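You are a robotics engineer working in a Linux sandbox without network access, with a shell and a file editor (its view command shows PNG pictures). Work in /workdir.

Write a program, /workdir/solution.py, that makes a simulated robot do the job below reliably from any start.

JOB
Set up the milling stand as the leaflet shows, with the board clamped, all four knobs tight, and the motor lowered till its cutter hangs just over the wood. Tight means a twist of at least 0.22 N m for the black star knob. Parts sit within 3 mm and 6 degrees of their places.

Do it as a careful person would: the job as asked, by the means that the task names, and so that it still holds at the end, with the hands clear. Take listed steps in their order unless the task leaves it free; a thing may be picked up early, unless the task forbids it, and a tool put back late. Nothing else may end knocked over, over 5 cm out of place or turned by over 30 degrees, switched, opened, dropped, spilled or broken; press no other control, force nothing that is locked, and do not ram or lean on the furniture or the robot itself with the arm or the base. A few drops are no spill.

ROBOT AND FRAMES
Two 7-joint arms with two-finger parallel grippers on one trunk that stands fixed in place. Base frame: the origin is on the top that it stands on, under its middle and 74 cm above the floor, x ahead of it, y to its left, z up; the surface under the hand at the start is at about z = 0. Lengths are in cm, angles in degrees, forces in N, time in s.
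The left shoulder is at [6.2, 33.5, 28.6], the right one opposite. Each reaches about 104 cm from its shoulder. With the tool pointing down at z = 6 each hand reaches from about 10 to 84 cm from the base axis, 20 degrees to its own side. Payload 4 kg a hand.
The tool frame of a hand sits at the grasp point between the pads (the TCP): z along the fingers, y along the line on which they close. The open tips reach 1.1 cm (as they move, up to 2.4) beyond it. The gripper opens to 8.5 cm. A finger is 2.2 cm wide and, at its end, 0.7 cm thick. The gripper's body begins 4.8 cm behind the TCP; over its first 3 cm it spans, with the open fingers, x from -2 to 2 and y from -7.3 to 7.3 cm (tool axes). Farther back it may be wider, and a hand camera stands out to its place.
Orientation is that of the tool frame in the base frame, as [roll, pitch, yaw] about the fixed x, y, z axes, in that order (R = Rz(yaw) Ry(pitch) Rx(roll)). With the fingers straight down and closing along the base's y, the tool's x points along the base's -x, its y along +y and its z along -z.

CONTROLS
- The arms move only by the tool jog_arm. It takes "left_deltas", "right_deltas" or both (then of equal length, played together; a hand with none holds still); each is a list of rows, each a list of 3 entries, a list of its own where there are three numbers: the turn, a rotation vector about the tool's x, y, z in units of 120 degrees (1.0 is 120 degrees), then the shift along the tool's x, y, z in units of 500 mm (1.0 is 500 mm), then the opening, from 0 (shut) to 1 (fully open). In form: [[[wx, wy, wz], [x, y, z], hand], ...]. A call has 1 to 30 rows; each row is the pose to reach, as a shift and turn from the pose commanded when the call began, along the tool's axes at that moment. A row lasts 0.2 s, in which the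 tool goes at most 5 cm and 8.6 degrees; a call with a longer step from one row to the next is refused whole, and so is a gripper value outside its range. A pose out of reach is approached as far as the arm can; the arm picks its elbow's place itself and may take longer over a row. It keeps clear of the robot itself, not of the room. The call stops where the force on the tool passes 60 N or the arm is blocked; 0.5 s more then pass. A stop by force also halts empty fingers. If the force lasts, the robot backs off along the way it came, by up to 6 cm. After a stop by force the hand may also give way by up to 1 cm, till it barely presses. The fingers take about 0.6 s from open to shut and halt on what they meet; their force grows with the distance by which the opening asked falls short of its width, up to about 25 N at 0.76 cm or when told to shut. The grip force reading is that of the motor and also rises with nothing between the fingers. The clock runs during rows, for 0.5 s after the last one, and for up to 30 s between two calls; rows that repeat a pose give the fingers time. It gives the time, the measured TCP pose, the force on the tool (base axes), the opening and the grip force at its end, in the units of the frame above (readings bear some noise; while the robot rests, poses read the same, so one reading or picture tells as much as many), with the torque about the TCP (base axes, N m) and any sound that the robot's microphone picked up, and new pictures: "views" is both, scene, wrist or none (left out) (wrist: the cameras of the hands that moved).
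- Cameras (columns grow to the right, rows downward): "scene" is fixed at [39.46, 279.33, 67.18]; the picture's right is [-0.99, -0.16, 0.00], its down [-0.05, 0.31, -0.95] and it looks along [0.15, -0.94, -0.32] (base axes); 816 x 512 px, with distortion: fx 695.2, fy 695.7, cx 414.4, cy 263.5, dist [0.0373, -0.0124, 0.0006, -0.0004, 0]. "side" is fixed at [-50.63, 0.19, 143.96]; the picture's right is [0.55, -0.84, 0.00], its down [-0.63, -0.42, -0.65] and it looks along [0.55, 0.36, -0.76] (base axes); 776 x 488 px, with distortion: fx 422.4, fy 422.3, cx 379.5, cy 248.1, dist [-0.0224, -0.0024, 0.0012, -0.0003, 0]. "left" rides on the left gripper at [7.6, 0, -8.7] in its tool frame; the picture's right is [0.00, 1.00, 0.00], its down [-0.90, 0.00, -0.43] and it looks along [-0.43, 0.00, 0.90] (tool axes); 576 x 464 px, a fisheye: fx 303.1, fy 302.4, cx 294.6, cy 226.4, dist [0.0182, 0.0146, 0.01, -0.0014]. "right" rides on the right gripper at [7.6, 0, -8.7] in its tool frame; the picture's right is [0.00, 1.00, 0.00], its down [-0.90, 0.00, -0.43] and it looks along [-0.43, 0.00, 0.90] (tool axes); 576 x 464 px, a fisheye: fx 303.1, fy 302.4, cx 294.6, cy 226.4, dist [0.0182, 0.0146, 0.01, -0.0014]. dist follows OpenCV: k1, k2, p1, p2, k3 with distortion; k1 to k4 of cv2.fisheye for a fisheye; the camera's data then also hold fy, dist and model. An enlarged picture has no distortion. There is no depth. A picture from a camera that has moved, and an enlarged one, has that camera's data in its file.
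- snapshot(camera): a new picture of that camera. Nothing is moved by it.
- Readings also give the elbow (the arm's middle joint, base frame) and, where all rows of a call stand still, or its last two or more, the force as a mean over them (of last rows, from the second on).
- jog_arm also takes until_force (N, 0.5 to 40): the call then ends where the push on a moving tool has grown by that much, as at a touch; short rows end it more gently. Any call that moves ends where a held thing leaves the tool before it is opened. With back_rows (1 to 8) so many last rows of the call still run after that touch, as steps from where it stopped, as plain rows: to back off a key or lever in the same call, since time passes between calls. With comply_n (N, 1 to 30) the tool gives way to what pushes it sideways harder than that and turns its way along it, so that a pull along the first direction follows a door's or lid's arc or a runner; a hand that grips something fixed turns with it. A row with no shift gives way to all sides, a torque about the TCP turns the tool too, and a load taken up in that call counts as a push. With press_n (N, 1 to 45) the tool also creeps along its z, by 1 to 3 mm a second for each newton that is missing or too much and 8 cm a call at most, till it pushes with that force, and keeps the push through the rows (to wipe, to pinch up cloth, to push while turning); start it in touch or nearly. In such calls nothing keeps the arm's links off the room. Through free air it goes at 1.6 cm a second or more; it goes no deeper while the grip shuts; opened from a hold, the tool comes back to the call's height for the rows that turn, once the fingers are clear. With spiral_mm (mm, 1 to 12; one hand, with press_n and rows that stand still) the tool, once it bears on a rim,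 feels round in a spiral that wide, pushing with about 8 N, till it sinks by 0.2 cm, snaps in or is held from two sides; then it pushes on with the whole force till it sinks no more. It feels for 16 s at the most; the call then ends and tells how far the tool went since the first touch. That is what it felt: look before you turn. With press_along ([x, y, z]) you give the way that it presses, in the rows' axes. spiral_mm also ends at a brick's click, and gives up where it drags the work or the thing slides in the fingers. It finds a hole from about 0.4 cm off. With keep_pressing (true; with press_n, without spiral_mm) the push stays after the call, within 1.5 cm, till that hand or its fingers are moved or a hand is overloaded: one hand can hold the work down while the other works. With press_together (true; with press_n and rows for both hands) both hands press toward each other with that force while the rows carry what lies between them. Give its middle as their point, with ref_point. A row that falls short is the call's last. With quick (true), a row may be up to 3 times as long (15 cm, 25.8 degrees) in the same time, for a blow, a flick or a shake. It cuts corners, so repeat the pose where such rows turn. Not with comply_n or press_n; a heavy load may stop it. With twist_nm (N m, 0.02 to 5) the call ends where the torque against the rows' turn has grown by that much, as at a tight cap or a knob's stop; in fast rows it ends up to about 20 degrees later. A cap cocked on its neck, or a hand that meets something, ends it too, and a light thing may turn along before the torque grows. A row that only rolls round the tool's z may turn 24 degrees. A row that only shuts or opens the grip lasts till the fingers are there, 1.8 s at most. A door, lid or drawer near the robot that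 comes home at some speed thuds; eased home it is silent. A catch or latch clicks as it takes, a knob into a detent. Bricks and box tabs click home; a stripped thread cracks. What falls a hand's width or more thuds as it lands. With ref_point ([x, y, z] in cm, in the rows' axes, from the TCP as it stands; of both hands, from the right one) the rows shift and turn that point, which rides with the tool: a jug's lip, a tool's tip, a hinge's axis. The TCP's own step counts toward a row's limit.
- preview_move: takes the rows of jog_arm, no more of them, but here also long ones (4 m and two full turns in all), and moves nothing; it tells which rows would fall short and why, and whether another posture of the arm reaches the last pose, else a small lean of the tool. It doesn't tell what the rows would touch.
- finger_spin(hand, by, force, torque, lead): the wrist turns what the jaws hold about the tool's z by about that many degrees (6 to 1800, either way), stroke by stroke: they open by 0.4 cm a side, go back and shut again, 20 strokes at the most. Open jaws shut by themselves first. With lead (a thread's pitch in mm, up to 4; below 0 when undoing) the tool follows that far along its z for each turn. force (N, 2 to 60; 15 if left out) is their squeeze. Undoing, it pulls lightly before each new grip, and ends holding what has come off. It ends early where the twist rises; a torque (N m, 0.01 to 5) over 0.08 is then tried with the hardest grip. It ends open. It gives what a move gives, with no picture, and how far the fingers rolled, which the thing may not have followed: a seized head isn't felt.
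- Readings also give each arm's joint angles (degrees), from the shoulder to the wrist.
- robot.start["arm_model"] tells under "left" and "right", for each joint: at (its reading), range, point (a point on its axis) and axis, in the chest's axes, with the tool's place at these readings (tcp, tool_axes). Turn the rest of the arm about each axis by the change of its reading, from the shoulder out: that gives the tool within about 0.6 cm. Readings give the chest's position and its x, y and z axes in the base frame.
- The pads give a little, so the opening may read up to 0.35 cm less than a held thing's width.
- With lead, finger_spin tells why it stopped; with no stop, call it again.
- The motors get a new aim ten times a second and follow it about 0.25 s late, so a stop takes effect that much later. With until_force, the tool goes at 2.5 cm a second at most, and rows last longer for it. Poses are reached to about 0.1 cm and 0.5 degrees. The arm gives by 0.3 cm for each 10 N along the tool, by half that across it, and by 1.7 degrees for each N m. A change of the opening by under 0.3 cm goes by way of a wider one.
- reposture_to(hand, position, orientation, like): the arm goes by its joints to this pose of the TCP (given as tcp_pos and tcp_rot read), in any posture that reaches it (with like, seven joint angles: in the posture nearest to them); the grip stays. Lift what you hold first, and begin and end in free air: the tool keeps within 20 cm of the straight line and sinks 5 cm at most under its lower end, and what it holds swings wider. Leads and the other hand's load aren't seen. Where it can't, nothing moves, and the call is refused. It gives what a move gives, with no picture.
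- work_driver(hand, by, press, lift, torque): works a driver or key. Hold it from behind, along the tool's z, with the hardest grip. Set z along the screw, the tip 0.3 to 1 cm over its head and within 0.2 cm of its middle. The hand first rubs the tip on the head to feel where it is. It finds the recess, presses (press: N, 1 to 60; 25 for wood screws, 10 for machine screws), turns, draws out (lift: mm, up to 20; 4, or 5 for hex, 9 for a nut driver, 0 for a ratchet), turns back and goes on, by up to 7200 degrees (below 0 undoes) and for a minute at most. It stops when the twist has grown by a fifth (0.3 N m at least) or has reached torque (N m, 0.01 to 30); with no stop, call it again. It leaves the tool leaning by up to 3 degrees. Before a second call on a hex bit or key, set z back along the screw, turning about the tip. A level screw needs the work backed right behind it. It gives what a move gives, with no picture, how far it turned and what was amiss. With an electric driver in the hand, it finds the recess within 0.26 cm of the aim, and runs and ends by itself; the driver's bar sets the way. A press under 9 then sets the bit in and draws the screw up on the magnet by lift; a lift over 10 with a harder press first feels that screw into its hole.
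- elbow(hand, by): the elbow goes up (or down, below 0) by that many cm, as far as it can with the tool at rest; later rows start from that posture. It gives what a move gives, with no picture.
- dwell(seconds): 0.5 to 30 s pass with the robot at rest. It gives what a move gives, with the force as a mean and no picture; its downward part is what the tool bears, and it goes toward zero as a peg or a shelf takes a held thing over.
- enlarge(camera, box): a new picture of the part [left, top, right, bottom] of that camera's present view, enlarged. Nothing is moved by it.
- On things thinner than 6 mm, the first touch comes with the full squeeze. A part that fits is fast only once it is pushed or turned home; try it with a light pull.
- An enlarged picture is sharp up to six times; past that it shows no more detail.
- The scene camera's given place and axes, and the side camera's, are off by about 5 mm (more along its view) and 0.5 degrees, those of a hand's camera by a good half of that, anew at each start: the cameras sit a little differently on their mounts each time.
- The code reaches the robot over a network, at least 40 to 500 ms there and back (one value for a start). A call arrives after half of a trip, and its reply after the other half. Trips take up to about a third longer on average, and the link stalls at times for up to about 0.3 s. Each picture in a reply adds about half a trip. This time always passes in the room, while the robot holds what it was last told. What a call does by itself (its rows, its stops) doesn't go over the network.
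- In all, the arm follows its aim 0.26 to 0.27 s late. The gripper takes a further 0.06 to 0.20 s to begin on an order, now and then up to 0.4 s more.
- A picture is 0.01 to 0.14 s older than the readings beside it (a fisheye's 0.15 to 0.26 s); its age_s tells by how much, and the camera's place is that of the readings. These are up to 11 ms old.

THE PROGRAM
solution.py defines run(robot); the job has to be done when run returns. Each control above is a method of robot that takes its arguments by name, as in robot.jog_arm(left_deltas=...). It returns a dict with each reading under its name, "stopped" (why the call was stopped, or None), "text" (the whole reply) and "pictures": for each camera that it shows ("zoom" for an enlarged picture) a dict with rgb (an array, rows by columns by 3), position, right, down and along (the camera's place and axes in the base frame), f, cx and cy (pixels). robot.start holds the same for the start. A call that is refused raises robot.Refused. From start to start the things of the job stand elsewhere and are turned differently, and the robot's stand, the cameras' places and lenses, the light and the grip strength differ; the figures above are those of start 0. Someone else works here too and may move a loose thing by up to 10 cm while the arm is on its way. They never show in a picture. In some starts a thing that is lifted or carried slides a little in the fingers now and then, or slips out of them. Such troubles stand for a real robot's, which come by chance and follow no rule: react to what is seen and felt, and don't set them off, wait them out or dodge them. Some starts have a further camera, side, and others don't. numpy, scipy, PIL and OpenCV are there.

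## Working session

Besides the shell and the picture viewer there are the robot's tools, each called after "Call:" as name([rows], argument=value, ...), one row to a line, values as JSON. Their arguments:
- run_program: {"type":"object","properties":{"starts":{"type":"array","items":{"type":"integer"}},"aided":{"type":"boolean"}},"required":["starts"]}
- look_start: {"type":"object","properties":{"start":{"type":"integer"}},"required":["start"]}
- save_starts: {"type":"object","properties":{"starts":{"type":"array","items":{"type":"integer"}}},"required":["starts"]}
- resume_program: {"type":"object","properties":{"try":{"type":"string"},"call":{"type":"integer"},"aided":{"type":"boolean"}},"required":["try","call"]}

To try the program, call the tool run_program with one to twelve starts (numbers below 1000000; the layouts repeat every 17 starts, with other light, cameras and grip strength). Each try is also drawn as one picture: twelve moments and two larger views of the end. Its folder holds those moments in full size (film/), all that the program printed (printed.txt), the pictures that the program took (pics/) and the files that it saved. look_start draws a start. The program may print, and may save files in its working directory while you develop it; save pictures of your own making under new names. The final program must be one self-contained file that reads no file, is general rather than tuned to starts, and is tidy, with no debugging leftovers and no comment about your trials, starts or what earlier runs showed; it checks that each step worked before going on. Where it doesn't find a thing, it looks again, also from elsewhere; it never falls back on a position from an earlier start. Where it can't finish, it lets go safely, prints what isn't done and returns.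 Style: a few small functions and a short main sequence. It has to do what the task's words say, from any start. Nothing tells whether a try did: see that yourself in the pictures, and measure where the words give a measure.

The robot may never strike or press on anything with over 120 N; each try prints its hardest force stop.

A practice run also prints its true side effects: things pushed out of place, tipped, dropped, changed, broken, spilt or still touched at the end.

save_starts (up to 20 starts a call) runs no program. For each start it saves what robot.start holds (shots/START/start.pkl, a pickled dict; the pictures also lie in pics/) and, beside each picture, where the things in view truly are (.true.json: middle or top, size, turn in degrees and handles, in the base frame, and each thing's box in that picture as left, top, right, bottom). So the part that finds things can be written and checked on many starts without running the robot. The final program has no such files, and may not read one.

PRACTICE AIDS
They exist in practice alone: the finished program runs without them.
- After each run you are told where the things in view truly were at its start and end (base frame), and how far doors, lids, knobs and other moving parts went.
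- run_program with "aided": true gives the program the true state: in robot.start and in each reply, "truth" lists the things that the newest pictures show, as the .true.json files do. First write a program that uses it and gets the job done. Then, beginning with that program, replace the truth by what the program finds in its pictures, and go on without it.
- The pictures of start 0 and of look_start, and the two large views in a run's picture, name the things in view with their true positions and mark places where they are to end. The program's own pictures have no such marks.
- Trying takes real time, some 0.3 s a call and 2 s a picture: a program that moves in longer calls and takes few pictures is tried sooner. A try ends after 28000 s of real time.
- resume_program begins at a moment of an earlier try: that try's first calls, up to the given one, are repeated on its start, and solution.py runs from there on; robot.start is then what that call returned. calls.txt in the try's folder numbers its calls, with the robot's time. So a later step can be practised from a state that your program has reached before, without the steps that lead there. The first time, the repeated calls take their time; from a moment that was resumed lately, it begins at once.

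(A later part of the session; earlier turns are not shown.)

```bash
cd /workdir/dev; cat src/3_vision.py src/4_hand.py
```

```text
# ---------------------------------------------------------------- vision

# Colours as log(red / green), log(blue / green) in white light. Black is told from grey by its brightness.
COLOURS = dict(table=(-.15, -.135), grey=(0, 0), paper=(.04, -.11), pale=(.18, -.33), dark=(.25, -.15),
               orange=(.65, -.75), red=(1.1, -.17), blue=(-.22, .3))
Match = namedtuple('Match', 'score shown pose')


def chroma(rgb):
    logs = np.log(rgb + 4.)
    return logs[..., ::2] - logs[..., 1:2]


def light_tint(rgb):
    """The colour cast of a camera, from the green of the table."""
    colours = chroma(cv2.GaussianBlur(rgb, (0, 0), 2))
    return np.median(colours[(colours.sum(-1) < -.17) & (colours[..., 0] < -.04)], 0) - COLOURS['table']


def camera_pose(picture):
    axes = np.stack([picture[axis] for axis in ('right', 'down', 'along')], 1)
    return pose(picture['position'], Rotation.from_matrix(axes).as_rotvec(degrees=True))


def sample(image, pixels):
    return cv2.remap(image, pixels.astype(np.float32), None, cv2.INTER_LINEAR, borderValue=[np.nan] * 4)


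class View:
    """An enlarged picture from a hand's camera, with its pixels sorted by colour."""

    def __init__(self, hand, picture):
        self.hand, self.jaws = hand, [apply(hand.at, solid) for solid in jaws(hand.opening)]
        self.focal, self.centre = picture['f'], np.array([picture['cx'], picture['cy']]) - .5
        self.nominal = camera_pose(picture)
        self.rgb = cv2.GaussianBlur(picture['rgb'].astype(np.float32), (0, 0), .8)
        nearest = norm((chroma(self.rgb) - hand.tint)[..., None, :] - list(COLOURS.values()), axis=-1).argmin(-1)
        self.colours = {name: nearest == number for number, name in enumerate(COLOURS)}
        light, table = self.rgb.max(2), self.colours['table']
        dim = .88 * np.median(light[table]) if table.mean() > .1 else 85
        self.colours['grey'] |= self.colours['paper']
        black = self.colours['grey'] & (light < dim) | (light < .3 * dim)
        self.colours = {name: where & ~black for name, where in self.colours.items()} | dict(black=black)

    def camera(self):
        return self.nominal @ self.hand.mount

    def project(self, points):
        """The pixels of points that are given in the camera's frame."""
        return np.clip(self.centre + self.focal * points[..., :2] / np.maximum(points[..., 2:], .3), -1e5, 1e5)

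    def pixels(self, points):
        return self.project(apply(inv(self.camera()), points))

    def cover(self, solids, margin):
        """The pixels that the solids cover when they are swollen by a margin."""
        mask = np.zeros(self.rgb.shape[:2], np.uint8)
        for solid in (apply(inv(self.camera()), solid) for solid in solids):
            front, behind = solid[solid[:, 2] > 1], solid[solid[:, 2] <= 1, None]
            cuts = behind + (front - behind) * (1 - behind[..., 2:]) / (front - behind)[..., 2:]
            if len(front):
                hull = cv2.convexHull(self.project(np.vstack([front, *cuts])).astype(np.int32))
                cv2.fillConvexPoly(mask, hull, 1)
                cv2.polylines(mask, [hull], True, 1, int(2 + 2 * margin * self.focal / norm(solid.mean(0))))
        return mask > 0

    def evidence(self, kind, known):
        """The picture with a fourth layer: 1 for the kind's colour, 0 where a known thing explains that, else -1."""
        def taken_by(colour):
            return self.cover([solid for thing in known if colour in thing.kind.colours[:2]
                               for solid in thing.solids()], .3)

        image, on_table = np.dstack([self.rgb, self.colours['black'] - np.float32(1)]), taken_by('table')
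        for colour in kind.colours:
            image[self.colours[colour], 3] = (on_table & ~taken_by(colour))[self.colours[colour]]
        image[self.cover(self.jaws, .12)] = np.nan
        return image


def outline(view, kind, T):
    """Points on a kind's silhouette and marks, their outward normals in the picture, and which are on marks."""
    flats = [view.project(apply(T, solid)) for solid in kind.solids]
    loops = [solid[cv2.convexHull(flat.astype(np.float32), returnPoints=False)[:, 0]]
             for solid, flat in zip(kind.solids, flats)]
    loops += [mark for mark in kind.marks if (T[:3, 2] @ T[:3, 3] < 0) == (mark[0, 2] > 0)]
    sides = []
    for loop in loops:
        loop = np.vstack([loop, loop[:1]])
        flat = view.project(apply(T, loop))
        lengths = norm(np.diff(flat, axis=0), axis=1) + 1e-9
        normals = np.diff(flat, axis=0)[:, ::-1] * (1, -1) / lengths[:, None]
        sides.append((loop, lengths, normals, (flat[1:] * normals).sum(1)))
    step, rows = max(sum(side[1].sum() for side in sides) / 130, 1.5), []
    for number, (loop, lengths, normals, _) in enumerate(sides):
        at = np.interp(np.arange(step / 2, lengths.sum(), step), np.r_[0, lengths.cumsum()], np.arange(len(loop)))
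        i, part = at.astype(int), (at % 1)[:, None]
        points = loop[i] * (1 - part) + loop[i + 1] * part
        flat, is_mark = view.project(apply(T, points)), np.full(len(i), number >= len(flats))
        free = [(flat @ side[2].T - side[3]).max(1) > 1 for n, side in enumerate(sides[:len(flats)]) if n != number]
        rows.append(np.c_[points, normals[i], is_mark][is_mark | np.all(free, 0)])
    rows = np.vstack(rows)
    return rows[:, :3], rows[:, 3:5], rows[:, 5] > 0


def edges(view, image, kind, T, reach, relief):
    """Looks across the outline for the kind's edge, as far as reach.

    Returns a row (point, normal, pixel of the edge, pixels to a unit of error) for each edge that is found,
    and for each visible point how well the colours beside it agree with the outline, and how well they could.
    """
    camera = view.camera()
    points, normals, is_mark = outline(view, kind, inv(camera) @ T)
    seen, places = apply(inv(camera) @ T, points), apply(T, points)
    if len(points) == 0 or seen[:, 2].min() < 1:
        return np.zeros((0, 8)), np.zeros((0, 2))
    pixels, step = view.project(seen), np.maximum(reach * view.focal / seen[:, 2:] / 9, .7)
    strip = sample(image, pixels[:, None] + (np.arange(-13, 14) * step)[..., None] * normals[:, None])
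    rays = (camera[:3, 3] - places) / norm(seen, axis=1, keepdims=True)
    sight = places[:, None] + np.arange(.3, 12, .7)[:, None] * rays[:, None]
    visible = np.isfinite(strip[:, 13, 3]) & (relief.clearance(sight, 0) > -.3)
    contrast = np.nan_to_num(norm(strip[:, 2:, :3] - strip[:, :-2, :3], axis=2))
    means = ndimage.uniform_filter1d(np.nan_to_num(strip[..., 3]), 3, axis=1)
    inner, outer, offsets = means[:, 1:20], means[:, 7:26], np.arange(-9, 10)
    response = np.sqrt(contrast[:, 3:22]) * (inner - outer + .5 * (inner > -.5)) * np.exp(-offsets ** 2 / 120)
    best, rows = response.argmax(1), np.arange(len(points))
    before, peak, after = (contrast[rows, best + shift] for shift in (2, 3, 4))
    offset = offsets[best] + np.clip((after - before) / np.maximum(4 * peak - 2 * before - 2 * after, 1e-3), -1, 1)
    found = np.c_[points, normals, pixels + offset[:, None] * step * normals, step]
    agreement, telling = (inner - outer)[:, 9] / 2, abs(np.nan_to_num(strip[:, [9, 10, 11, 15, 16, 17], 3])).mean(1)
    votes = np.c_[np.where(is_mark, 3 * agreement - telling, agreement), telling]
    return found[visible & (response.max(1) > 1.8)], votes[visible]


def fit(kind, images, relief, place, spread, reaches):
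    """The numbers, of about the given spread, for which place(numbers, view) lays the outline on the edges."""
    x, spread = np.zeros(len(spread)), np.array(spread, float)
    for reach in reaches:
        found = {view: edges(view, image, kind, place(x * spread, view), reach, relief)[0]
                 for view, image in images.items()}

        def misfit(numbers):
            errors = [(view.pixels(apply(place(numbers * spread, view), rows[:, :3])) - rows[:, 5:7])
                      * rows[:, 3:5] / rows[:, 7:] for view, rows in found.items()]
            return np.vstack(errors).sum(1)

        errors, change = misfit(x), np.zeros(len(x))
        slopes = np.stack([(misfit(x + nudge) - errors) * 100 if free else 0 * errors
                           for nudge, free in zip(np.eye(len(x)) / 100, spread)], 1)
        for width in (8, 4, 2, 1):
            weighted = slopes.T / (1 + ((errors + slopes @ change) / width) ** 2) / 6
            change = -np.linalg.solve(weighted @ slopes + np.eye(len(x)), weighted @ errors + x)
        x = x + change
    return x * spread


def align(kind, T, images, relief, spread, reaches, proof=1):
    """Shifts and turns a pose onto the edges.

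    The score is about 1 for a perfect match; proof scales how much of the outline has to agree for that.
    """
    pivot = pose(apply(T, kind.middle[None])[0])

    def place(x, view=None):
        return pivot @ pose(x[:3], x[3:]) @ inv(pivot) @ T

    T_fit = place(fit(kind, images, relief, place, spread, reaches))
    votes = np.vstack([edges(view, image, kind, T_fit, .5, relief)[1] for view, image in images.items()])
    agreeing, telling, needed = *votes.sum(0), min(40, 8 * kind.size)
    return Match(agreeing / max(telling, len(votes) / 4, proof * needed), len(votes) >= needed, T_fit)


def hunches(kind, rest, images, relief):
    """The spots where the pictures show most of a kind's colour, as (strength, x and y)."""
    floor = np.dstack(np.mgrid[-5:70:.6, -90:90:.6])
    floor = np.dstack([floor, relief.under(floor)])
    top = min(apply(rest, kind.solids[0])[:, 2].max(), 10)
    votes = np.array([sample(image, view.pixels(floor + height * Z))[..., 3]
                      for view, image in images.items() for height in (top, top / 2)])
    weights = np.isfinite(votes) / np.repeat([norm(floor - view.camera()[:3, 3], axis=2) / 30 for view in images], 2, 0) ** 4
    votes = np.clip(np.nansum(votes * weights, 0) / (weights.sum(0) + .1), 0, 1)
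    scale = min(np.median(np.ptp(apply(rest, kind.solids[0]), axis=0)[:2]) / 1.8, 13)
    blobs = -ndimage.gaussian_laplace(votes, scale) * scale ** 2
    peaks = (blobs == ndimage.maximum_filter(blobs, 5)) & (blobs > .04)
    return list(zip(blobs[peaks], floor[peaks, :2]))


def best_views(images, point, count):
    """Those of the images that show a point largest."""
    def scale(view):
        shown = np.isfinite(sample(images[view], view.pixels(point + ring(1.5, 0, corners=6))[None])).mean()
        return shown ** 2 * view.focal / norm(view.nominal[:3, 3] - point)

    return {view: images[view] for view in sorted(images, key=scale, reverse=True)[:count]}


def confirm(kind, T, images, relief):
    """How well the images show a thing at T, give or take a little."""
    images = best_views(images, apply(T, kind.middle[None])[0], 3)
    return align(kind, T, images, relief, (1, 1, 0, 0, 0, 8), (1.2, .8, .5, .3, .2), proof=.5)


def matches(kind, spot, rest, images, relief, tumbled):
    """Fits of a thing that rests in one way near a spot. On uneven ground one that has tumbled may lean from that."""
    spot, reaches = np.r_[spot, relief.under(spot)], np.geomspace(max(kind.size / 3.5, 1.5), .3, 6)
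    near, more = (best_views(images, spot + kind.middle[2] * Z, count) for count in (3, 3 + int(kind.size / 6)))
    level, askew = (kind.size, kind.size, 0, 0, 0, 40), (kind.size, kind.size, 2, 20, 20, 40)
    headings = turned(Z, np.arange(0, 360 if lean(rest) % 180 else kind.every or 1, 30))
    guesses = product(pose(spot), headings, pose(-apply(rest, kind.middle[None])[0] * (1, 1, 0)) @ rest)
    for guess in sorted((align(kind, T, near, relief, level, reaches[:4]) for T in guesses), key=lambda m: -m.score)[:3]:
        yield align(kind, guess.pose, more, relief, level, reaches[1:])
        if tumbled:
            match = align(kind, guess.pose, more, relief, askew, reaches[1:])
            if np.ptp(relief.under(apply(match.pose, kind.points()), .4)) > .3:
                yield match._replace(score=match.score - .1)


def search(kind, views, known, tumbled=False, seats=()):
    """The best match for a thing of a kind that is none of the known things: upright, or lying in any way."""
    relief, images = Relief(known), {view: view.evidence(kind, known) for view in views}
    rests = kind.rests[:None if tumbled else 1]
    found = [Match(0, False, None)] + [confirm(kind, seat, images, relief) for seat in seats]
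    rows = sorted((row for rest in rests for row in hunches(kind, rest, images, relief)), key=lambda row: -row[0])
    spots = [spot for i, (_, spot) in enumerate(rows) if all(norm(spot - other) > 1 for _, other in rows[:i])][:5]
    for spot in spots + [spot + aside for spot in spots[:1] for aside in ring(kind.size / 3, 0, corners=5)[:, :2]]:
        found += [match for rest in rests for match in matches(kind, spot, rest, images, relief, tumbled)]
        if max(match.score for match in found) > .8:
            break
    return max(found, key=lambda match: match.score)


# ---------------------------------------------------------------- the arms

UPPER_ARM, FOREARM, HAND_LENGTH = 42.08, 31.43, 31
JOINT_LOW, JOINT_HIGH = np.array([(-150, -115, -1, 24, -90, -110, -162), (150, 115, 1, 143, 90, 110, 162)])
OPEN, SLACK, HOVER = 8.5, .9, 8
PARKED = np.array([75, 0, 0, 95, 0, 85, 0])


class Hand:
    """One arm with its gripper and camera.

    at: where the tool is.  aim: where it was last told to be.
    part: what it holds.  origin: where that was taken.  hold: its pose in the tool frame.
    """

    def __init__(self, robot, name, side):
        self.robot, self.name, self.side = robot, name, side
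        self.shoulder, self.signs = np.array([6, 33 * side, 28.6]), np.array([-side, 1, side, 1, side, 1, side])
        self.part = self.hold = self.origin = None
        self.width, self.asked, self.parked = 0, OPEN, False
        self.read(robot.start)
        self.aim, self.lens = self.at, robot.start['pictures'][name]
        self.tint, self.mount, self.offset = light_tint(self.lens['rgb']), np.eye(4), np.eye(4)

    def joints(self, T):
        """The joint angles, elbow up, that put the tool at T."""
        x, y, z = np.moveaxis(T[..., :3, 3] - HAND_LENGTH * T[..., :3, 2] - self.shoulder, -1, 0)
        elbow = np.arccos(np.clip((x * x + y * y + z * z - UPPER_ARM ** 2 - FOREARM ** 2) / (2 * UPPER_ARM * FOREARM), -1, 1))
        lift = np.arctan2(np.hypot(x, y), z) - np.arctan2(FOREARM * np.sin(elbow), UPPER_ARM + FOREARM * np.cos(elbow))
        swing, lift, elbow = np.degrees([np.arctan2(y, x), lift, elbow])
        R = turned(Y, -lift - elbow) @ turned(Z, -swing) @ T @ turned(Z, 180)
        twist = np.degrees(np.arctan(R[..., 1, 2] / (R[..., 0, 2] + 1e-9)))
        R = turned(Z, -twist) @ R
        bend, roll = np.degrees([np.arctan2(R[..., 0, 2], R[..., 2, 2]), np.arctan2(R[..., 1, 0], R[..., 1, 1])])
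        return np.stack([swing, lift, 0 * lift, elbow, twist, bend, roll], -1)

    def tool_at(self, joints):
        T = pose(self.shoulder)
        for axis, length, angle in zip((Z, Y, Z, Y, Z, Y, Z), (0, UPPER_ARM, 0, FOREARM, 0, HAND_LENGTH, 0), joints.T):
            T = T @ turned(axis, angle) @ pose(length * Z)
        return T @ turned(Z, 180)

    def strain(self, T):
        """How awkward a tool pose is for this arm; infinite if it cannot take it."""
        q, wrist = self.joints(T), T[..., :2, 3] - HAND_LENGTH * T[..., :2, 2]
        to_other_arm = norm([T[..., :2, 3], wrist] - self.shoulder[:2] * (1, -1), axis=-1).min(0)
        cost = (q[..., 4] / 70) ** 2 + (q[..., 6] / 160) ** 2 + ((q[..., 3] - 90) / 55) ** 4 + 12 * (to_other_arm < 17)
        return np.where(((q > JOINT_LOW) & (q < JOINT_HIGH)).all(-1) & (to_other_arm > 13), cost, np.inf)

    def within_reach(self, T):
        """T, drawn in toward the shoulder if it is too far."""
        wrist = T[:3, 3] - HAND_LENGTH * T[:3, 2] - self.shoulder
        return pose(wrist * (1, 1, 0) * min(0, np.sqrt(max(72.3 ** 2 - wrist[2] ** 2, 1)) / norm(wrist[:2]) - 1)) @ T

    def read(self, reply):
        turn = Rotation.from_euler('xyz', reply[self.name + '_tcp_rot'], degrees=True).as_rotvec(degrees=True)
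        self.at, self.opening = pose(reply[self.name + '_tcp_pos'], turn), reply[self.name + '_opening']
        if self.part and self.opening < self.width - .7:
            name, self.part, self.aim = self.part.kind.name, None, self.at
            raise Mishap(f'the {name} slipped out of the fingers')

    def move(self, T=None, opening=None, rest=0, **options):
        """Goes in a straight line; tells whether something stopped the tool on its way."""
        T, self.asked = self.aim if T is None else T, self.asked if opening is None else opening
        change = inv(self.aim) @ T
        shift, turn = change[:3, 3], Rotation.from_matrix(change[:3, :3]).as_rotvec(degrees=True)
        count = int(max(norm(shift) / 3, norm(turn) / 6)) + 1
        rows = [[list(turn * part / 120), list(shift * part / 50), self.asked / OPEN]
                for part in np.minimum(np.arange(1, count + rest + 1) / count, 1)]
        reply = self.robot.jog_arm(**{self.name + '_deltas': rows}, views='none', **options)
        self.read(reply)
        stopped = bool(reply['stopped']) or norm((T - self.at)[:3, 3]) > 1
        if reply['stopped'] and 'until_force' in options:
            part = np.clip((inv(self.aim) @ self.at)[:3, 3] @ shift / (shift @ shift), 0, 1)
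            self.aim = self.aim @ pose(shift * part, turn * part)
        else:
            self.aim = self.at if stopped or 'press_n' in options else T
        return stopped

    def swing(self, joints):
        """Goes to a posture by the joints."""
        T = self.tool_at(joints)
        reply = self.robot.reposture_to(hand=self.name, position=list(T[:3, 3]), like=list(joints * self.signs),
                                        orientation=list(Rotation.from_matrix(T[:3, :3]).as_euler('xyz', degrees=True)))
        self.read(reply)
        self.aim = self.at if reply['stopped'] else T
        if reply['stopped']:
            raise Mishap('the arm was stopped')

    def travel(self, T, relief):
        """Rises just enough for the hand and its load to clear everything, swings across and comes down to T."""
        points = gripper(round(self.opening))
        if self.part:
            points = np.vstack([points, apply(self.hold, self.part.kind.points())])
        for height in np.arange(min(self.aim[2, 3], T[2, 3]), 55):
            start, end = (self.within_reach(raised(P, max(height - P[2, 3], 0))) for P in (self.aim, T))
            postures = np.linspace(self.joints(start), self.joints(end), 49)
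            if relief.clearance(apply(self.tool_at(postures), points), 1.2).min() > 1.5:
                break
        else:
            raise Mishap('there is no free way')
        self.parked = False
        if not np.allclose(start, self.aim) and self.move(start):
            raise Mishap('the arm was stopped')
        try:
            self.swing(postures[-1])
        except self.robot.Refused:
            for joints in postures[12::12]:
                self.swing(joints)
        if not np.allclose(end, T) and self.move(T):
            raise Mishap('the arm was stopped')

    def park(self, relief):
        if not self.parked:
            self.travel(self.tool_at(PARKED * (self.side, 1, 1, 1, 1, 1, 1)), relief)
            self.parked = True

    def let_go(self):
        """Eases the fingers, rises clear and opens fully."""
        self.part = None
        self.move(opening=min(self.opening + SLACK, OPEN), rest=3)
        self.move(self.within_reach(raised(self.aim, HOVER)))
        self.move(opening=OPEN, rest=2)

    def look(self, zoom=1):
        middle = np.array(self.lens['rgb'].shape[1::-1]) // 2
        half = int(middle.min() / zoom)
        reply = self.robot.enlarge(camera=self.name, box=np.r_[middle - half, middle + half].tolist())
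        return View(self, reply['pictures']['zoom'])
```

```bash
cd /workdir/dev; cat src/5_bench.py src/6_plan.py
```

```text
# ---------------------------------------------------------------- knowing the bench

# Where to look from: a spot in the plate's frame and the turn of the wrist.
LOOKOUTS = [((x, side * y, 0), side * heading) for side in (1, -1)
            for x, y, heading in ((12, 36, 0), (-8, 36, 0), (6, 38, 140))]
MORE_LOOKOUTS = [((x, side * y, 0), side * heading) for side in (1, -1)
                 for x, y, heading in ((0, 10, 0), (-14, 18, 90), (-12, 44, -90), (20, 46, -90), (-22, 8, -90))]


class Bench:
    """The two hands and all that is known of the things in front of them."""

    def __init__(self, robot):
        self.hands, self.troubles = [Hand(robot, 'left', 1), Hand(robot, 'right', -1)], (Mishap, robot.Refused)
        self.table, self.plate = Thing(TABLE, pose(30 * X), True), Thing(PLATE, None, True)
        self.unseen, self.last_spot, self.tried = Thing(UNSEEN, np.eye(4), True), None, []
        self.things = [self.table, self.plate, self.unseen, Thing(TRUNK, np.eye(4), True), Thing(SHELF, pose(80 * X), True)]
        self.things += [Thing(ARM_BASE, pose(hand.shoulder * (1, 1, 0)), True) for hand in self.hands]
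        self.things += [Thing(kind) for kind in (LEAFLET, PALE, DARK, RACK, BLOCK, BRIDGE, MOTOR)]
        self.things += [Thing(kind) for kind in [STRAP, SLEEVE] * 2 + [PEG, KNOB] * 4 + [POST] * 2]

    def known(self, but=None):
        return [thing for thing in self.things if thing.pose is not None and thing is not but]

    def visible(self, but=None):
        return [thing for thing in self.known(but) if thing.kind.colours]

    def loose(self):
        return [thing for thing in self.known() if not thing.fixed]

    def missing(self):
        return [thing for thing in self.things if thing.pose is None]

    def bring(self, hand, T):
        """Takes a hand to T, with the other one out of its way."""
        relief = Relief(self.known())
        self.hands[hand is self.hands[0]].park(relief)
        hand.travel(T, relief)

    def view_of(self, spot, heading, height=27, hands=None, back=-3, zoom=1):
        """Looks down at a spot, with the wrist turned by about heading and the tool set back from it."""
        relief, hands = Relief(self.known()), hands or self.hands
        aside = np.vstack([np.zeros(3), ring(5, 0, corners=8), ring(10, 0, corners=8), ring(16, 5, corners=8), 8 * Z])
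        tools = product(pose(np.r_[spot[:2], height] + aside), turned(Z, np.arange(0, 360, 20)), pose(back * X), DOWN)
        costs = np.where(relief.clearance(apply(tools, gripper(OPEN)), 1.2) > 2.5, np.repeat(norm(aside, axis=1), 18), np.inf)
        costs = np.array([costs / 2 + hand.strain(tools) + ((hand.joints(tools)[:, 6] - heading) / 25) ** 2
                          + 2 * hand.parked for hand in hands])
        if np.isinf(costs.min()):
            raise Mishap('a place cannot be seen')
        which, best = np.unravel_index(costs.argmin(), costs.shape)
        self.bring(hands[which], tools[best])
        return hands[which].look(zoom)

    def views_of(self, lookouts, **how):
        """The views from those of the lookouts that a hand can get to."""
        views = []
        for lookout in lookouts:
            with suppress(*self.troubles):
                views.append(self.view_of(*lookout, **how))
        return views

    def lookouts(self, rows):
        return [(apply(self.plate.pose, np.array([spot]))[0], heading) for spot, heading in rows]


def find_plate(bench, views):
    for y in (5, 25, -20, None):
        match = search(PLATE, views, bench.visible())
        if match.score > .6:
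            bench.plate.pose = bench.table.pose = match.pose @ turned(Z, 180 * (match.pose[0, 0] < 0))
            bench.things.append(Thing(FITTINGS, bench.plate.pose, True))
            return
        if y is not None:
            views += bench.views_of([((30, y), 0, 30)])
    raise Mishap('the base plate is not to be seen')


def calibrate(bench, hand):
    """Finds how a hand's camera sits on its mount, and where this hand sees the plate."""
    views = bench.views_of([(bench.plate.middle(), *how) for how in ((-85, 29), (0, 20), (85, 24))], hands=[hand])
    images = {view: view.evidence(PLATE, [bench.table]) for view in views}

    def plate(x):
        return bench.plate.pose @ pose((x[0], x[1], 0), x[2] * Z)

    def as_seen(x, view):
        return view.nominal @ inv(pose(x[3:6], x[6:])) @ inv(view.nominal) @ plate(x)

    x = fit(PLATE, images, Relief([]), as_seen, (3, 3, 5, 1, 1, 1, 1.5, 1.5, 1.5), np.geomspace(2.5, .3, 8))
    hand.mount, hand.offset = pose(x[3:6], x[6:]), plate(x) @ inv(bench.plate.pose)
    return views


def check(bench, thing, views):
    known = bench.visible(thing)
    return confirm(thing.kind, thing.pose, {view: view.evidence(thing.kind, known) for view in views}, Relief(known))


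def review(bench, things, views, target=None):
    """Updates the places of the things that the views show, and forgets what is gone. The target has to be seen."""
    for thing in things:
        match = check(bench, thing, views)
        if match.score > .45 and (match.shown or thing is target):
            thing.pose = match.pose
        elif match.score < .3 and match.shown or thing is target:
            thing.pose = None


def locate(bench, kind, views, tumbled):
    """The pose of a missing thing, or None. What may have tumbled is also looked at closely from three sides."""
    seats = [bench.plate.pose @ seat for other, seat in STEPS if other is kind and tumbled]
    match = search(kind, views, bench.visible(), tumbled, seats)
    if tumbled and match.score > .4:
        spot = Thing(kind, match.pose).middle()
        views += bench.views_of([(spot, heading, spot[2] + 7 + kind.size / 2) for heading in (110, 0, -110)],
                                back=4, zoom=np.clip(12 / kind.size, 1, 2))
        match = search(kind, views, bench.visible(), tumbled, seats)
    return match.pose if match.score > .55 else None


def take_stock(bench, views, lookouts, tumbled):
    """Looks from one lookout after another until the places of all things are known."""
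    for lookout in lookouts + [None]:
        review(bench, bench.loose(), views)
        for thing in bench.missing():
            thing.pose = locate(bench, thing.kind, views, tumbled and bool(thing.kind.sides))
        if not bench.missing():
            return
        views += bench.views_of([lookout] if lookout else [])
    raise Mishap(f'the {bench.missing()[0].kind.name} is not to be seen')


def survey(bench):
    views = [hand.look() for hand in bench.hands]
    find_plate(bench, views)
    for hand, lookouts in zip(bench.hands[::-1], (LOOKOUTS[3:], LOOKOUTS[:3])):
        views += calibrate(bench, hand) + bench.views_of(bench.lookouts(lookouts))
    take_stock(bench, views, bench.lookouts(MORE_LOOKOUTS), False)
    bench.things.remove(bench.unseen)


def find_again(bench):
    """Looks for what is missing, first round the spot where it was lost."""
    spot = bench.last_spot
    lookouts = sorted(bench.lookouts(LOOKOUTS + MORE_LOOKOUTS), key=lambda lookout: norm(lookout[0] - spot))
    take_stock(bench, bench.views_of([(spot, heading, 22) for heading in (-60, 60)]), lookouts, True)


# ---------------------------------------------------------------- planning

Move = namedtuple('Move', 'cost thing hand grip like target to_seat')


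def options(bench, thing, T):
    """What it costs each hand to hold a thing at T in each grip, and which of its likes that takes."""
    kind, others = thing.kind, bench.known(thing)
    ground, relief = Relief(others), Relief(others + [Thing(kind, T)])
    grips, widths, grip_costs = map(np.array, zip(*kind.grips()))
    tools = product(T, kind.likes, grips)
    tilt, costs = 180 - lean(tools), np.full((2, len(tools)), np.inf)
    live = (tilt < 66) & (tools[:, 2, 3] > 1)
    for hand, row in zip(bench.hands, costs):
        row[live] = (hand.strain(tools[live]) + hand.strain(raised(tools[live], max(HOVER, kind.lead + 2))) / 2
                     + sum(6 * (norm(tools[live] - tool, axis=(1, 2)) < 1.3) for who, tool in bench.tried if who is hand))
    costs += (tilt / 20) ** 2 + np.resize(grip_costs, len(tools))
    for width in set(widths):
        tips = (fingertip(width) - fingertip(width + SLACK)) * Z
        shut, eased, wide = (dots(jaws(width + slack)[:2], .7) + tips * (slack > 0) for slack in (0, SLACK, SLACK + 1.2))
        for points, around, margin, height, penalty in (
                (shut, ground, .2, .1, np.inf), (eased, relief, .2, .1, np.inf),
                (gripper(width + SLACK) + tips, relief, .2, .1, np.inf), (gripper(OPEN), relief, .8, 1 - HOVER, np.inf),
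                (wide, relief, .2, .2, 2), (wide, relief, .6, .2, 1)):
            live = np.flatnonzero(np.isfinite(costs).any(0) & (np.resize(widths, len(tools)) == width))
            costs[:, live[around.clearance(apply(tools[live], points), margin) < height]] += penalty
    costs = costs.reshape(2, len(kind.likes), len(grips))
    return costs.min(1), costs.argmin(1)


def resting_places(bench, thing, stands):
    """Poses on free spots of the table where a thing can be put down for a new grip."""
    kind, relief, places = thing.kind, Relief(bench.known(thing)), []
    spots = apply(bench.table.pose, np.mgrid[-16:25:2, -52:53:2, :1].reshape(3, -1).T)
    room = ndimage.distance_transform_edt(relief.map < .1)[cells(spots)] * CELL
    merit = np.minimum(room - kind.size / 2, 7) - abs(spots[:, 1]) / 20
    for _ in range(6):
        spot = spots[merit.argmax()]
        merit[norm(spots - spot, axis=1) < 12] = -np.inf
        places += [pose(spot, heading * Z) @ stand for stand in stands
                   for heading in range(0, 360 if lean(stand) else kind.every, 60)]
    return [T for T in places if relief.under(apply(T, kind.points()), 1.2).max() < .1]


def route(bench, thing, seat, places):
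    """The first move of the cheapest way to the seat by way of the places."""
    places, grips = [thing.pose, seat] + places, thing.kind.grips()
    costs, likes = map(np.array, zip(*(options(bench, thing, T) for T in places)))
    if thing.kind is KNOB:
        costs[1, :, np.array([lean(grip.tool) < 179 for grip in grips])] = np.inf
    moves = costs[:, None] + costs
    totals = moves[0] + dijkstra(moves.min((2, 3)), indices=1)[:, None, None]
    totals[0] = np.inf
    to, hand, grip = np.unravel_index(totals.argmin(), totals.shape)
    like, like_there = thing.kind.likes[likes[[0, to], hand, grip]]
    return Move(totals.min(), thing, bench.hands[hand], grips[grip], like, places[to] @ like_there, to == 1)


def plan(bench, things, seat):
    """The next move toward filling a seat: straight there or to a place for a new grip. None if no grip will do."""
    kind = things[0].kind
    bridge = next(thing for thing in bench.things if thing.kind is BRIDGE)
    for count in range(len(kind.stands) + 1):
        moves = [route(bench, thing, seat, resting_places(bench, thing, kind.stands[:count])) for thing in things]
        move = min(moves, key=lambda move: move.cost + min(norm(move.thing.middle() - bridge.middle()), 10))
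        if move.cost < 16:
            break
    return move if move.cost < np.inf else None


def plan_drag(bench, thing):
    """A hand, a pose with its shut fingertips on top of a thing, and a shift that takes the thing toward the open."""
    ground, points = Relief(bench.known(thing)), apply(thing.pose, thing.kind.points())
    room = ndimage.distance_transform_edt(ground.map < points[:, 2].min() + .5) * CELL
    shifts = np.vstack([ring(3, 0, corners=12), ring(1.6, 0, corners=8)])
    gains = np.array([np.percentile(room[cells(points + shift / 2)], 10)
                      + np.isfinite(options(bench, thing, pose(shift / 2) @ thing.pose)[0]).any() for shift in shifts])
    top = np.r_[thing.middle()[:2], Relief([thing]).under(thing.middle(), .6)]
    tools = product(pose(top), turned(Z, np.arange(0, 360, 30)), turned(Y, np.arange(-40, 41, 20)), DOWN,
                    pose(-fingertip(0) * Z))
    clear = [ground.clearance(apply(tools, gripper(0)) + shift, .3) > .2 for shift in [0 * Z, *shifts]]
    costs = np.array([hand.strain(tools) + hand.strain(raised(tools, HOVER)) for hand in bench.hands])
    costs = costs[:, None] + (180 - lean(tools)) / 5 - 30 * gains[:, None] + np.where(clear[0] & clear[1:], 0, np.inf)
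    if np.isinf(costs.min()):
        raise Mishap(f'no hand can get at the {thing.kind.name}')
    hand, shift, tool = np.unravel_index(costs.argmin(), costs.shape)
    return bench.hands[hand], tools[tool], shifts[shift]
```

```bash
cd /workdir/dev; cat src/7_task.py src/9_main.py; cat build.sh hook.py x_drop.py
```

```text
# ---------------------------------------------------------------- the steps

ATTEMPTS = 20


def allow_for_slide(bench, hand):
    """Looks whether the held part has sunk or swung between the pads."""
    view, kind, known = hand.look(), hand.part.kind, bench.visible()
    pads, down = pose((fingertip(hand.width) - 1) * Z), -hand.at[2, :3] * (1, 0, 1)

    def held(sink, swing, aside=0, roll=0, yaw=0):
        return pads @ pose(sink * down + aside * Y, (roll, swing, yaw)) @ inv(pads) @ hand.hold

    sink, swing, *_ = fit(kind, {view: view.evidence(kind, known)}, Relief(known), lambda x, _: hand.at @ held(*x),
                          (1, 3, .1, 2, 3), (1, .7, .5, .3, .2))
    hand.hold = held(sink * (sink > .35), swing * (abs(swing) > 4.5 and kind is not KNOB))


def pick(bench, move):
    """Looks at a thing from close by, grips it and draws it up."""
    thing, hand, grip = move.thing, move.hand, move.grip
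    planned, bench.last_spot = thing.pose, thing.middle()
    bench.tried.append((hand, planned @ move.like @ grip.tool))
    bench.bring(hand, raised(planned @ move.like @ grip.tool, HOVER))
    review(bench, [other for other in bench.loose() if norm(other.middle() - bench.last_spot) < 12], [hand.look()], thing)
    if bench.missing() or norm((thing.pose - planned)[:3, 3]) > .6:
        raise Mishap('something is not where it was')
    tool = thing.pose @ move.like @ grip.tool
    hand.move(raised(tool, HOVER), grip.width + SLACK, rest=1)
    if hand.move(raised(tool, 4), until_force=8) or hand.move(tool, until_force=6):
        raise Mishap('the fingers met something')
    error = (inv(hand.at) @ tool)[:3, 3]
    if norm(error) > .4:
        raise Mishap('the hand fell short')
    hand.move(opening=0, rest=3)
    if abs(hand.opening - grip.width + .15) > .6:
        raise Mishap(f'the fingers missed the {thing.kind.name}')
    hand.part, hand.width, hand.hold = thing, hand.opening, pose(error * (1, 0, 1)) @ inv(grip.tool)
    hand.origin, thing.pose = thing.pose @ move.like, None
    hand.move(raised(tool, min(thing.kind.lead, 2.5)), until_force=25)


def carry(bench, hand, target, height):
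    """Brings the held part over a place. Returns the tool's pose that sets it there."""
    planned = target @ inv(hand.hold)
    bench.tried.append((hand, planned))
    bench.bring(hand, raised(planned, height))
    allow_for_slide(bench, hand)
    tool = target @ inv(hand.hold)
    if not np.allclose(tool, planned):
        hand.move(raised(tool, height), until_force=10)
    return tool


def drag(bench, thing):
    """Rolls or slides a thing out of a tight spot, under the fingertips."""
    hand, tool, shift = plan_drag(bench, thing)
    bench.bring(hand, raised(tool, HOVER))
    hand.move(opening=0, rest=3)
    thing.pose, bench.last_spot = None, thing.middle()
    if hand.move(raised(tool, -.8), until_force=4):
        hand.move(raised(hand.aim, -.2))
        hand.move(pose(shift) @ hand.aim, until_force=20)
    hand.let_go()


def set_down(bench, hand, target):
    """Lowers the held part until it bears, and lets go. What does not stand level may then roll."""
    hand.move(raised(carry(bench, hand, target, min(hand.part.kind.lead, 6) + 1.5), -.5), until_force=5)
    hand.part.pose, bench.last_spot = None if 1 < lean(target) < 179 else target, target[:3, 3]
    hand.let_go()


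def insert(bench, hand, seat):
    """Brings the held part over its seat and pushes it home, feeling for the way in."""
    kind = hand.part.kind
    tool = carry(bench, hand, seat, kind.lead + 2)
    hand.move(raised(tool, -.5), until_force=5 if kind is KNOB else 8)
    for radius in (4, 7):
        if hand.at[2, 3] - tool[2, 3] > radius / 16:
            feel = dict(comply_n=3) if kind in (PALE, DARK) else dict(spiral_mm=radius)
            hand.move(rest=5, press_n=15, press_along=(-hand.at[2, :3]).tolist(), **feel)
    if hand.at[2, 3] - tool[2, 3] > (1 if kind is KNOB else .55):
        raise Mishap(f'the {kind.name} does not go in')
    hand.part.pose, hand.part, bench.last_spot = seat, None, seat[:3, 3]


def tighten(hand):
    """Spins the knob between the fingers down its thread. Returns how far it sank if it came tight there, else 0."""
    top = hand.at[2, 3]
    for _ in range(6):
        reply = hand.robot.finger_spin(hand=hand.name, by=1800, lead=1.25, torque=.35, force=20)
        hand.read(reply)
        hand.aim, hand.asked, sunk = hand.at, hand.opening, top - hand.at[2, 3]
        if sunk > 1.4 or hand.opening < 2:
            break
        if sunk > .4 and 'rose to the torque' in reply['text']:
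            return sunk
    return 0


def seat_part(bench, move):
    """Puts the held part in, and makes sure that it sits there."""
    thing, hand, kind = move.thing, move.hand, move.thing.kind
    seat = hand.offset @ move.target
    insert(bench, hand, seat)
    sunk = tighten(hand) if kind is KNOB else 0
    hand.let_go()
    if sunk:
        thing.pose, thing.fixed = raised(seat, -sunk), True
        return
    review(bench, [thing], [hand.look()], thing)
    if kind is KNOB or thing.pose is None or norm((thing.pose - seat)[:2, 3]) > (.2 if kind in (PALE, DARK) else .4):
        raise Mishap(f'the {kind.name} does not sit right')
    thing.fixed = True


def free_hands(bench):
    """Puts back what is held, and opens the fingers."""
    for hand in bench.hands:
        if hand.part:
            set_down(bench, hand, hand.origin)
        elif hand.asked < OPEN:
            bench.last_spot = hand.at[:3, 3]
            hand.let_go()


def install(bench, kind, seat):
    """Does one step of the leaflet, and goes on from whatever happens on the way."""
    things, bench.tried = [thing for thing in bench.things if thing.kind is kind and not thing.fixed], []
    for _ in range(ATTEMPTS):
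        try:
            free_hands(bench)
            if bench.missing():
                find_again(bench)
            move = plan(bench, things, seat)
            if move is None:
                drag(bench, things[0])
                continue
            things = [move.thing] if move.thing in things else things
            pick(bench, move)
            if move.to_seat:
                return seat_part(bench, move)
            set_down(bench, move.hand, move.target)
        except bench.troubles as trouble:
            print(f'{kind.name}: {trouble}')
    raise Mishap(f'the {kind.name} cannot be put in')


def withdraw(bench):
    """Leaves both hands empty and clear of the stand."""
    for _ in range(3):
        try:
            free_hands(bench)
            for hand in bench.hands:
                hand.park(Relief(bench.known()))
            return
        except bench.troubles as trouble:
            print(f'Withdrawing: {trouble}')


def run(robot):
    bench, steps = Bench(robot), list(STEPS)
    try:
        survey(bench)
        while steps:
            kind, seat = steps[0]
            install(bench, kind, bench.plate.pose @ seat)
            steps.pop(0)
    except bench.troubles as trouble:
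        print(f'Stopped: {trouble}. Not done:', ', '.join(kind.name for kind, _ in steps))
    withdraw(bench)
#!/bin/bash
cd /workdir/dev; cat src/*.py > sol.py
if [ "$1" = clean ]; then cp sol.py ../solution.py; else cat sol.py hook.py $1 > ../solution.py; fi
python3 lint.py ../solution.py; python3 -c "import ast;ast.parse(open('/workdir/solution.py').read())"; wc -l sol.py


# ================= development hook
import pickle, time, traceback
LOG = open('log.txt', 'w')
def log(*a): print(*a, file=LOG, flush=True)
STATE = dict(bench=None, n=0, truth=None, time=0)
def hd(T): return round(float(np.degrees(np.arctan2(T[1, 0], T[0, 0]))), 1)
def show(T): return 'None' if T is None else f'{T[:3, 3].round(2).tolist()} hd {hd(T)} lean {lean(T):.1f}'
class Spy:
    def __init__(s, r): s.r, s.start, s.Refused = r, r.start, r.Refused
    def __getattr__(s, name):
        def call(**kw):
            STATE['n'] += 1
            try: o = getattr(s.r, name)(**kw)
            except s.r.Refused as e:
                log(STATE['n'], name, 'REFUSED', e, {k: np.round(v, 1).tolist() for k, v in kw.items() if k in ('position', 'like', 'orientation')}); raise
            if 'truth' in o: STATE['truth'] = o['truth']
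            n = kw.get('hand') or ('left' if 'left_deltas' in kw else 'right')
            if 'time' in o and name != 'enlarge':
                STATE['time'] = o['time']
                extra = [l for l in o['text'].split('\n') if not l.startswith(('left', 'right', 'chest', 'time'))]
                opts = {k: v for k, v in kw.items() if k not in ('hand', 'views', 'position', 'orientation', 'like', 'left_deltas', 'right_deltas')}
                log(STATE['n'], f"{o['time']:.0f}s", n[0], name[:3], opts or '', o[n + '_tcp_pos'], o[n + '_tcp_rot'], 'F', o[n + '_force'], 'M', o[n + '_moment'], 'w', o[n + '_opening'], [int(a) for a in o[n + '_joint angles']], *[e[:230] for e in extra])
            return o
        return call
_view = View.__init__
def _init(self, hand, picture):
    _view(self, hand, picture)
    b = STATE['bench']; self.number = STATE['n']
    d = dict(picture, rgb=cv2.imencode('.png', picture['rgb'])[1], at=hand.at, opening=hand.opening, tint=hand.tint, mount=hand.mount, offset=hand.offset, hand=hand.name, truth=STATE['truth'],
             hold=hand.hold if hand.part else None, held=hand.part.kind.name if hand.part else None, things=[(t.kind.name, t.pose, t.fixed) for t in b.things])
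    pickle.dump(d, open(f'v{self.number:03d}.pkl', 'wb')); log(self.number, 'view', hand.name, 'f', picture['f'])
View.__init__ = _init
_bench = Bench.__init__
def _binit(self, robot): STATE['bench'] = self; _bench(self, robot)
Bench.__init__ = _binit
_mis = Mishap.__init__
Mishap.__init__ = lambda self, *a: (log('!! MISHAP', *a), _mis(self, *a))[1]
def _wrap(name, fmt):
    if name not in globals(): return
    f = globals()[name]
    def g(*a, **k):
        t = time.time(); r = f(*a, **k); log('#', name, fmt(r, *a), f'({time.time() - t:.1f}s)'); return r
    globals()[name] = g
def near_truth(kind, T):
    if T is None or not STATE['truth']: return ''
    m = apply(T, kind.middle[None])[0]
    c = [t for t in STATE['truth'] if t['name'].endswith(kind.name)]
    if not c: return ''
    t = min(c, key=lambda t: norm(t['centre'] - m))
    return f"err {(m - t['centre']).round(2).tolist()} true yaw {t['yaw']} tilt {t['tilt']}" if norm(t['centre'] - m) < 3 else ''
_wrap('search', lambda r, kind, *a: f'{kind.name} {r.score:.2f} {show(r.pose)} {near_truth(kind, r.pose)}')
_wrap('check', lambda r, b, t, *a: f'{t.kind.name} {r.score:.2f} {r.shown} {show(r.pose)} moved {(r.pose - t.pose)[:2, 3].round(2)} {near_truth(t.kind, r.pose)}')
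_wrap('calibrate', lambda r, b, h: f'{h.name} {show(h.offset @ b.plate.pose)} mount {h.mount[:3, 3].round(2)} {Rotation.from_matrix(h.mount[:3, :3]).as_rotvec(degrees=True).round(2)}')
def plan_txt(m):
    if m is None: return 'NONE'
    tool = m.thing.pose @ m.like @ m.grip.tool
    return f"{m.thing.kind.name} {m.hand.name} cost {m.cost:.1f} tilt {180 - lean(tool):.0f} at {tool[:3, 3].round(1)} grip {m.grip.tool[:3, 3].round(1)} w {m.grip.width} to {'seat' if m.to_seat else show(m.target)}"
_wrap('plan', lambda r, *a: plan_txt(r))
_slide = allow_for_slide
def allow_for_slide(b, h):
    before = h.hold; _slide(b, h); k = h.part.kind; d = h.hold @ inv(before); m = apply(before, k.middle[None])
    log(f"# in_hand {k.name} seen-hold {(h.at[:3, :3] @ (apply(d, m) - m)[0]).round(2)} rot(tool) {Rotation.from_matrix(d[:3, :3]).as_rotvec(degrees=True).round(1)} | hold {near_truth(k, h.at @ h.hold)} hd {hd(h.at @ h.hold)}")
_wrap('plan_drag', lambda r, b, t: f'{t.kind.name} {r[0].name} {show(r[1])} by {r[2].round(1)}')
_wrap('find_again', lambda r, *a: '')
_install = install
def install(b, kind, seat):
    log(f"==== {kind.name} -> {show(seat)}"); _install(b, kind, seat)
_run = run
def run(robot):
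    t = time.time()
    try: _run(Spy(robot))
    except Exception: log(traceback.format_exc()); print(traceback.format_exc()[-400:])
    print('wall', round(time.time() - t), 'cpu', round(time.process_time()))

# ================= drop test (development only)
ATTEMPTS = 12
RNG = np.random.default_rng(int(time.time() * 1000) % 100000)
DROP = dict(due=False)
_swing = Hand.swing
def swing(self, joints):
    if not (self.part and DROP['due']): return _swing(self, joints)
    DROP['due'] = False; q = self.joints(self.aim); f = RNG.uniform(0, .95)
    _swing(self, q + f * (joints - q)); way = (self.tool_at(joints) - self.aim)[:3, 3]
    name, width = self.part.kind.name, self.width; self.part = None
    self.move(pose(way * min(1, 9 / norm(way))) @ self.aim, min(width + .6, OPEN), rest=2)
    raise Mishap(f'the {name} was DROPPED on purpose')
Hand.swing = swing
def tighten(hand):
    reply = hand.robot.finger_spin(hand=hand.name, by=400, lead=1.25, torque=.35, force=20)
    hand.read(reply); hand.aim, hand.asked = hand.at, hand.opening
    return .15 * (hand.opening > 2)
_install2 = install
def install(b, kind, seat):
    DROP['due'] = RNG.random() < {PEG: .6, KNOB: .7, PALE: .6, DARK: .6, BRIDGE: .7, MOTOR: .8}.get(kind, .9)
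    before = [t for t in b.things if t.fixed]
    try: _install2(b, kind, seat)
    except b.troubles as e:
        log('!! MISHAP gave up: STEP FAILED HERE')
        try: free_hands(b)
        except b.troubles: pass
        for t in b.missing(): b.things.remove(t)
        left = [t for t in b.loose() if t.kind is kind]
        todo = sum(k is kind for k, _ in STEPS) - sum(t.kind is kind and t.fixed for t in b.things) - 1
        if len(left) > todo: min(left, key=lambda t: norm(t.middle() - b.last_spot)).fixed = True
import builtins
def print(*a, **k):
    if not k and not str(a[0]).startswith(('wall', 'Stop', 'Trace')) and 'rror' not in str(a[0]): return
    builtins.print(*a, **k)
```

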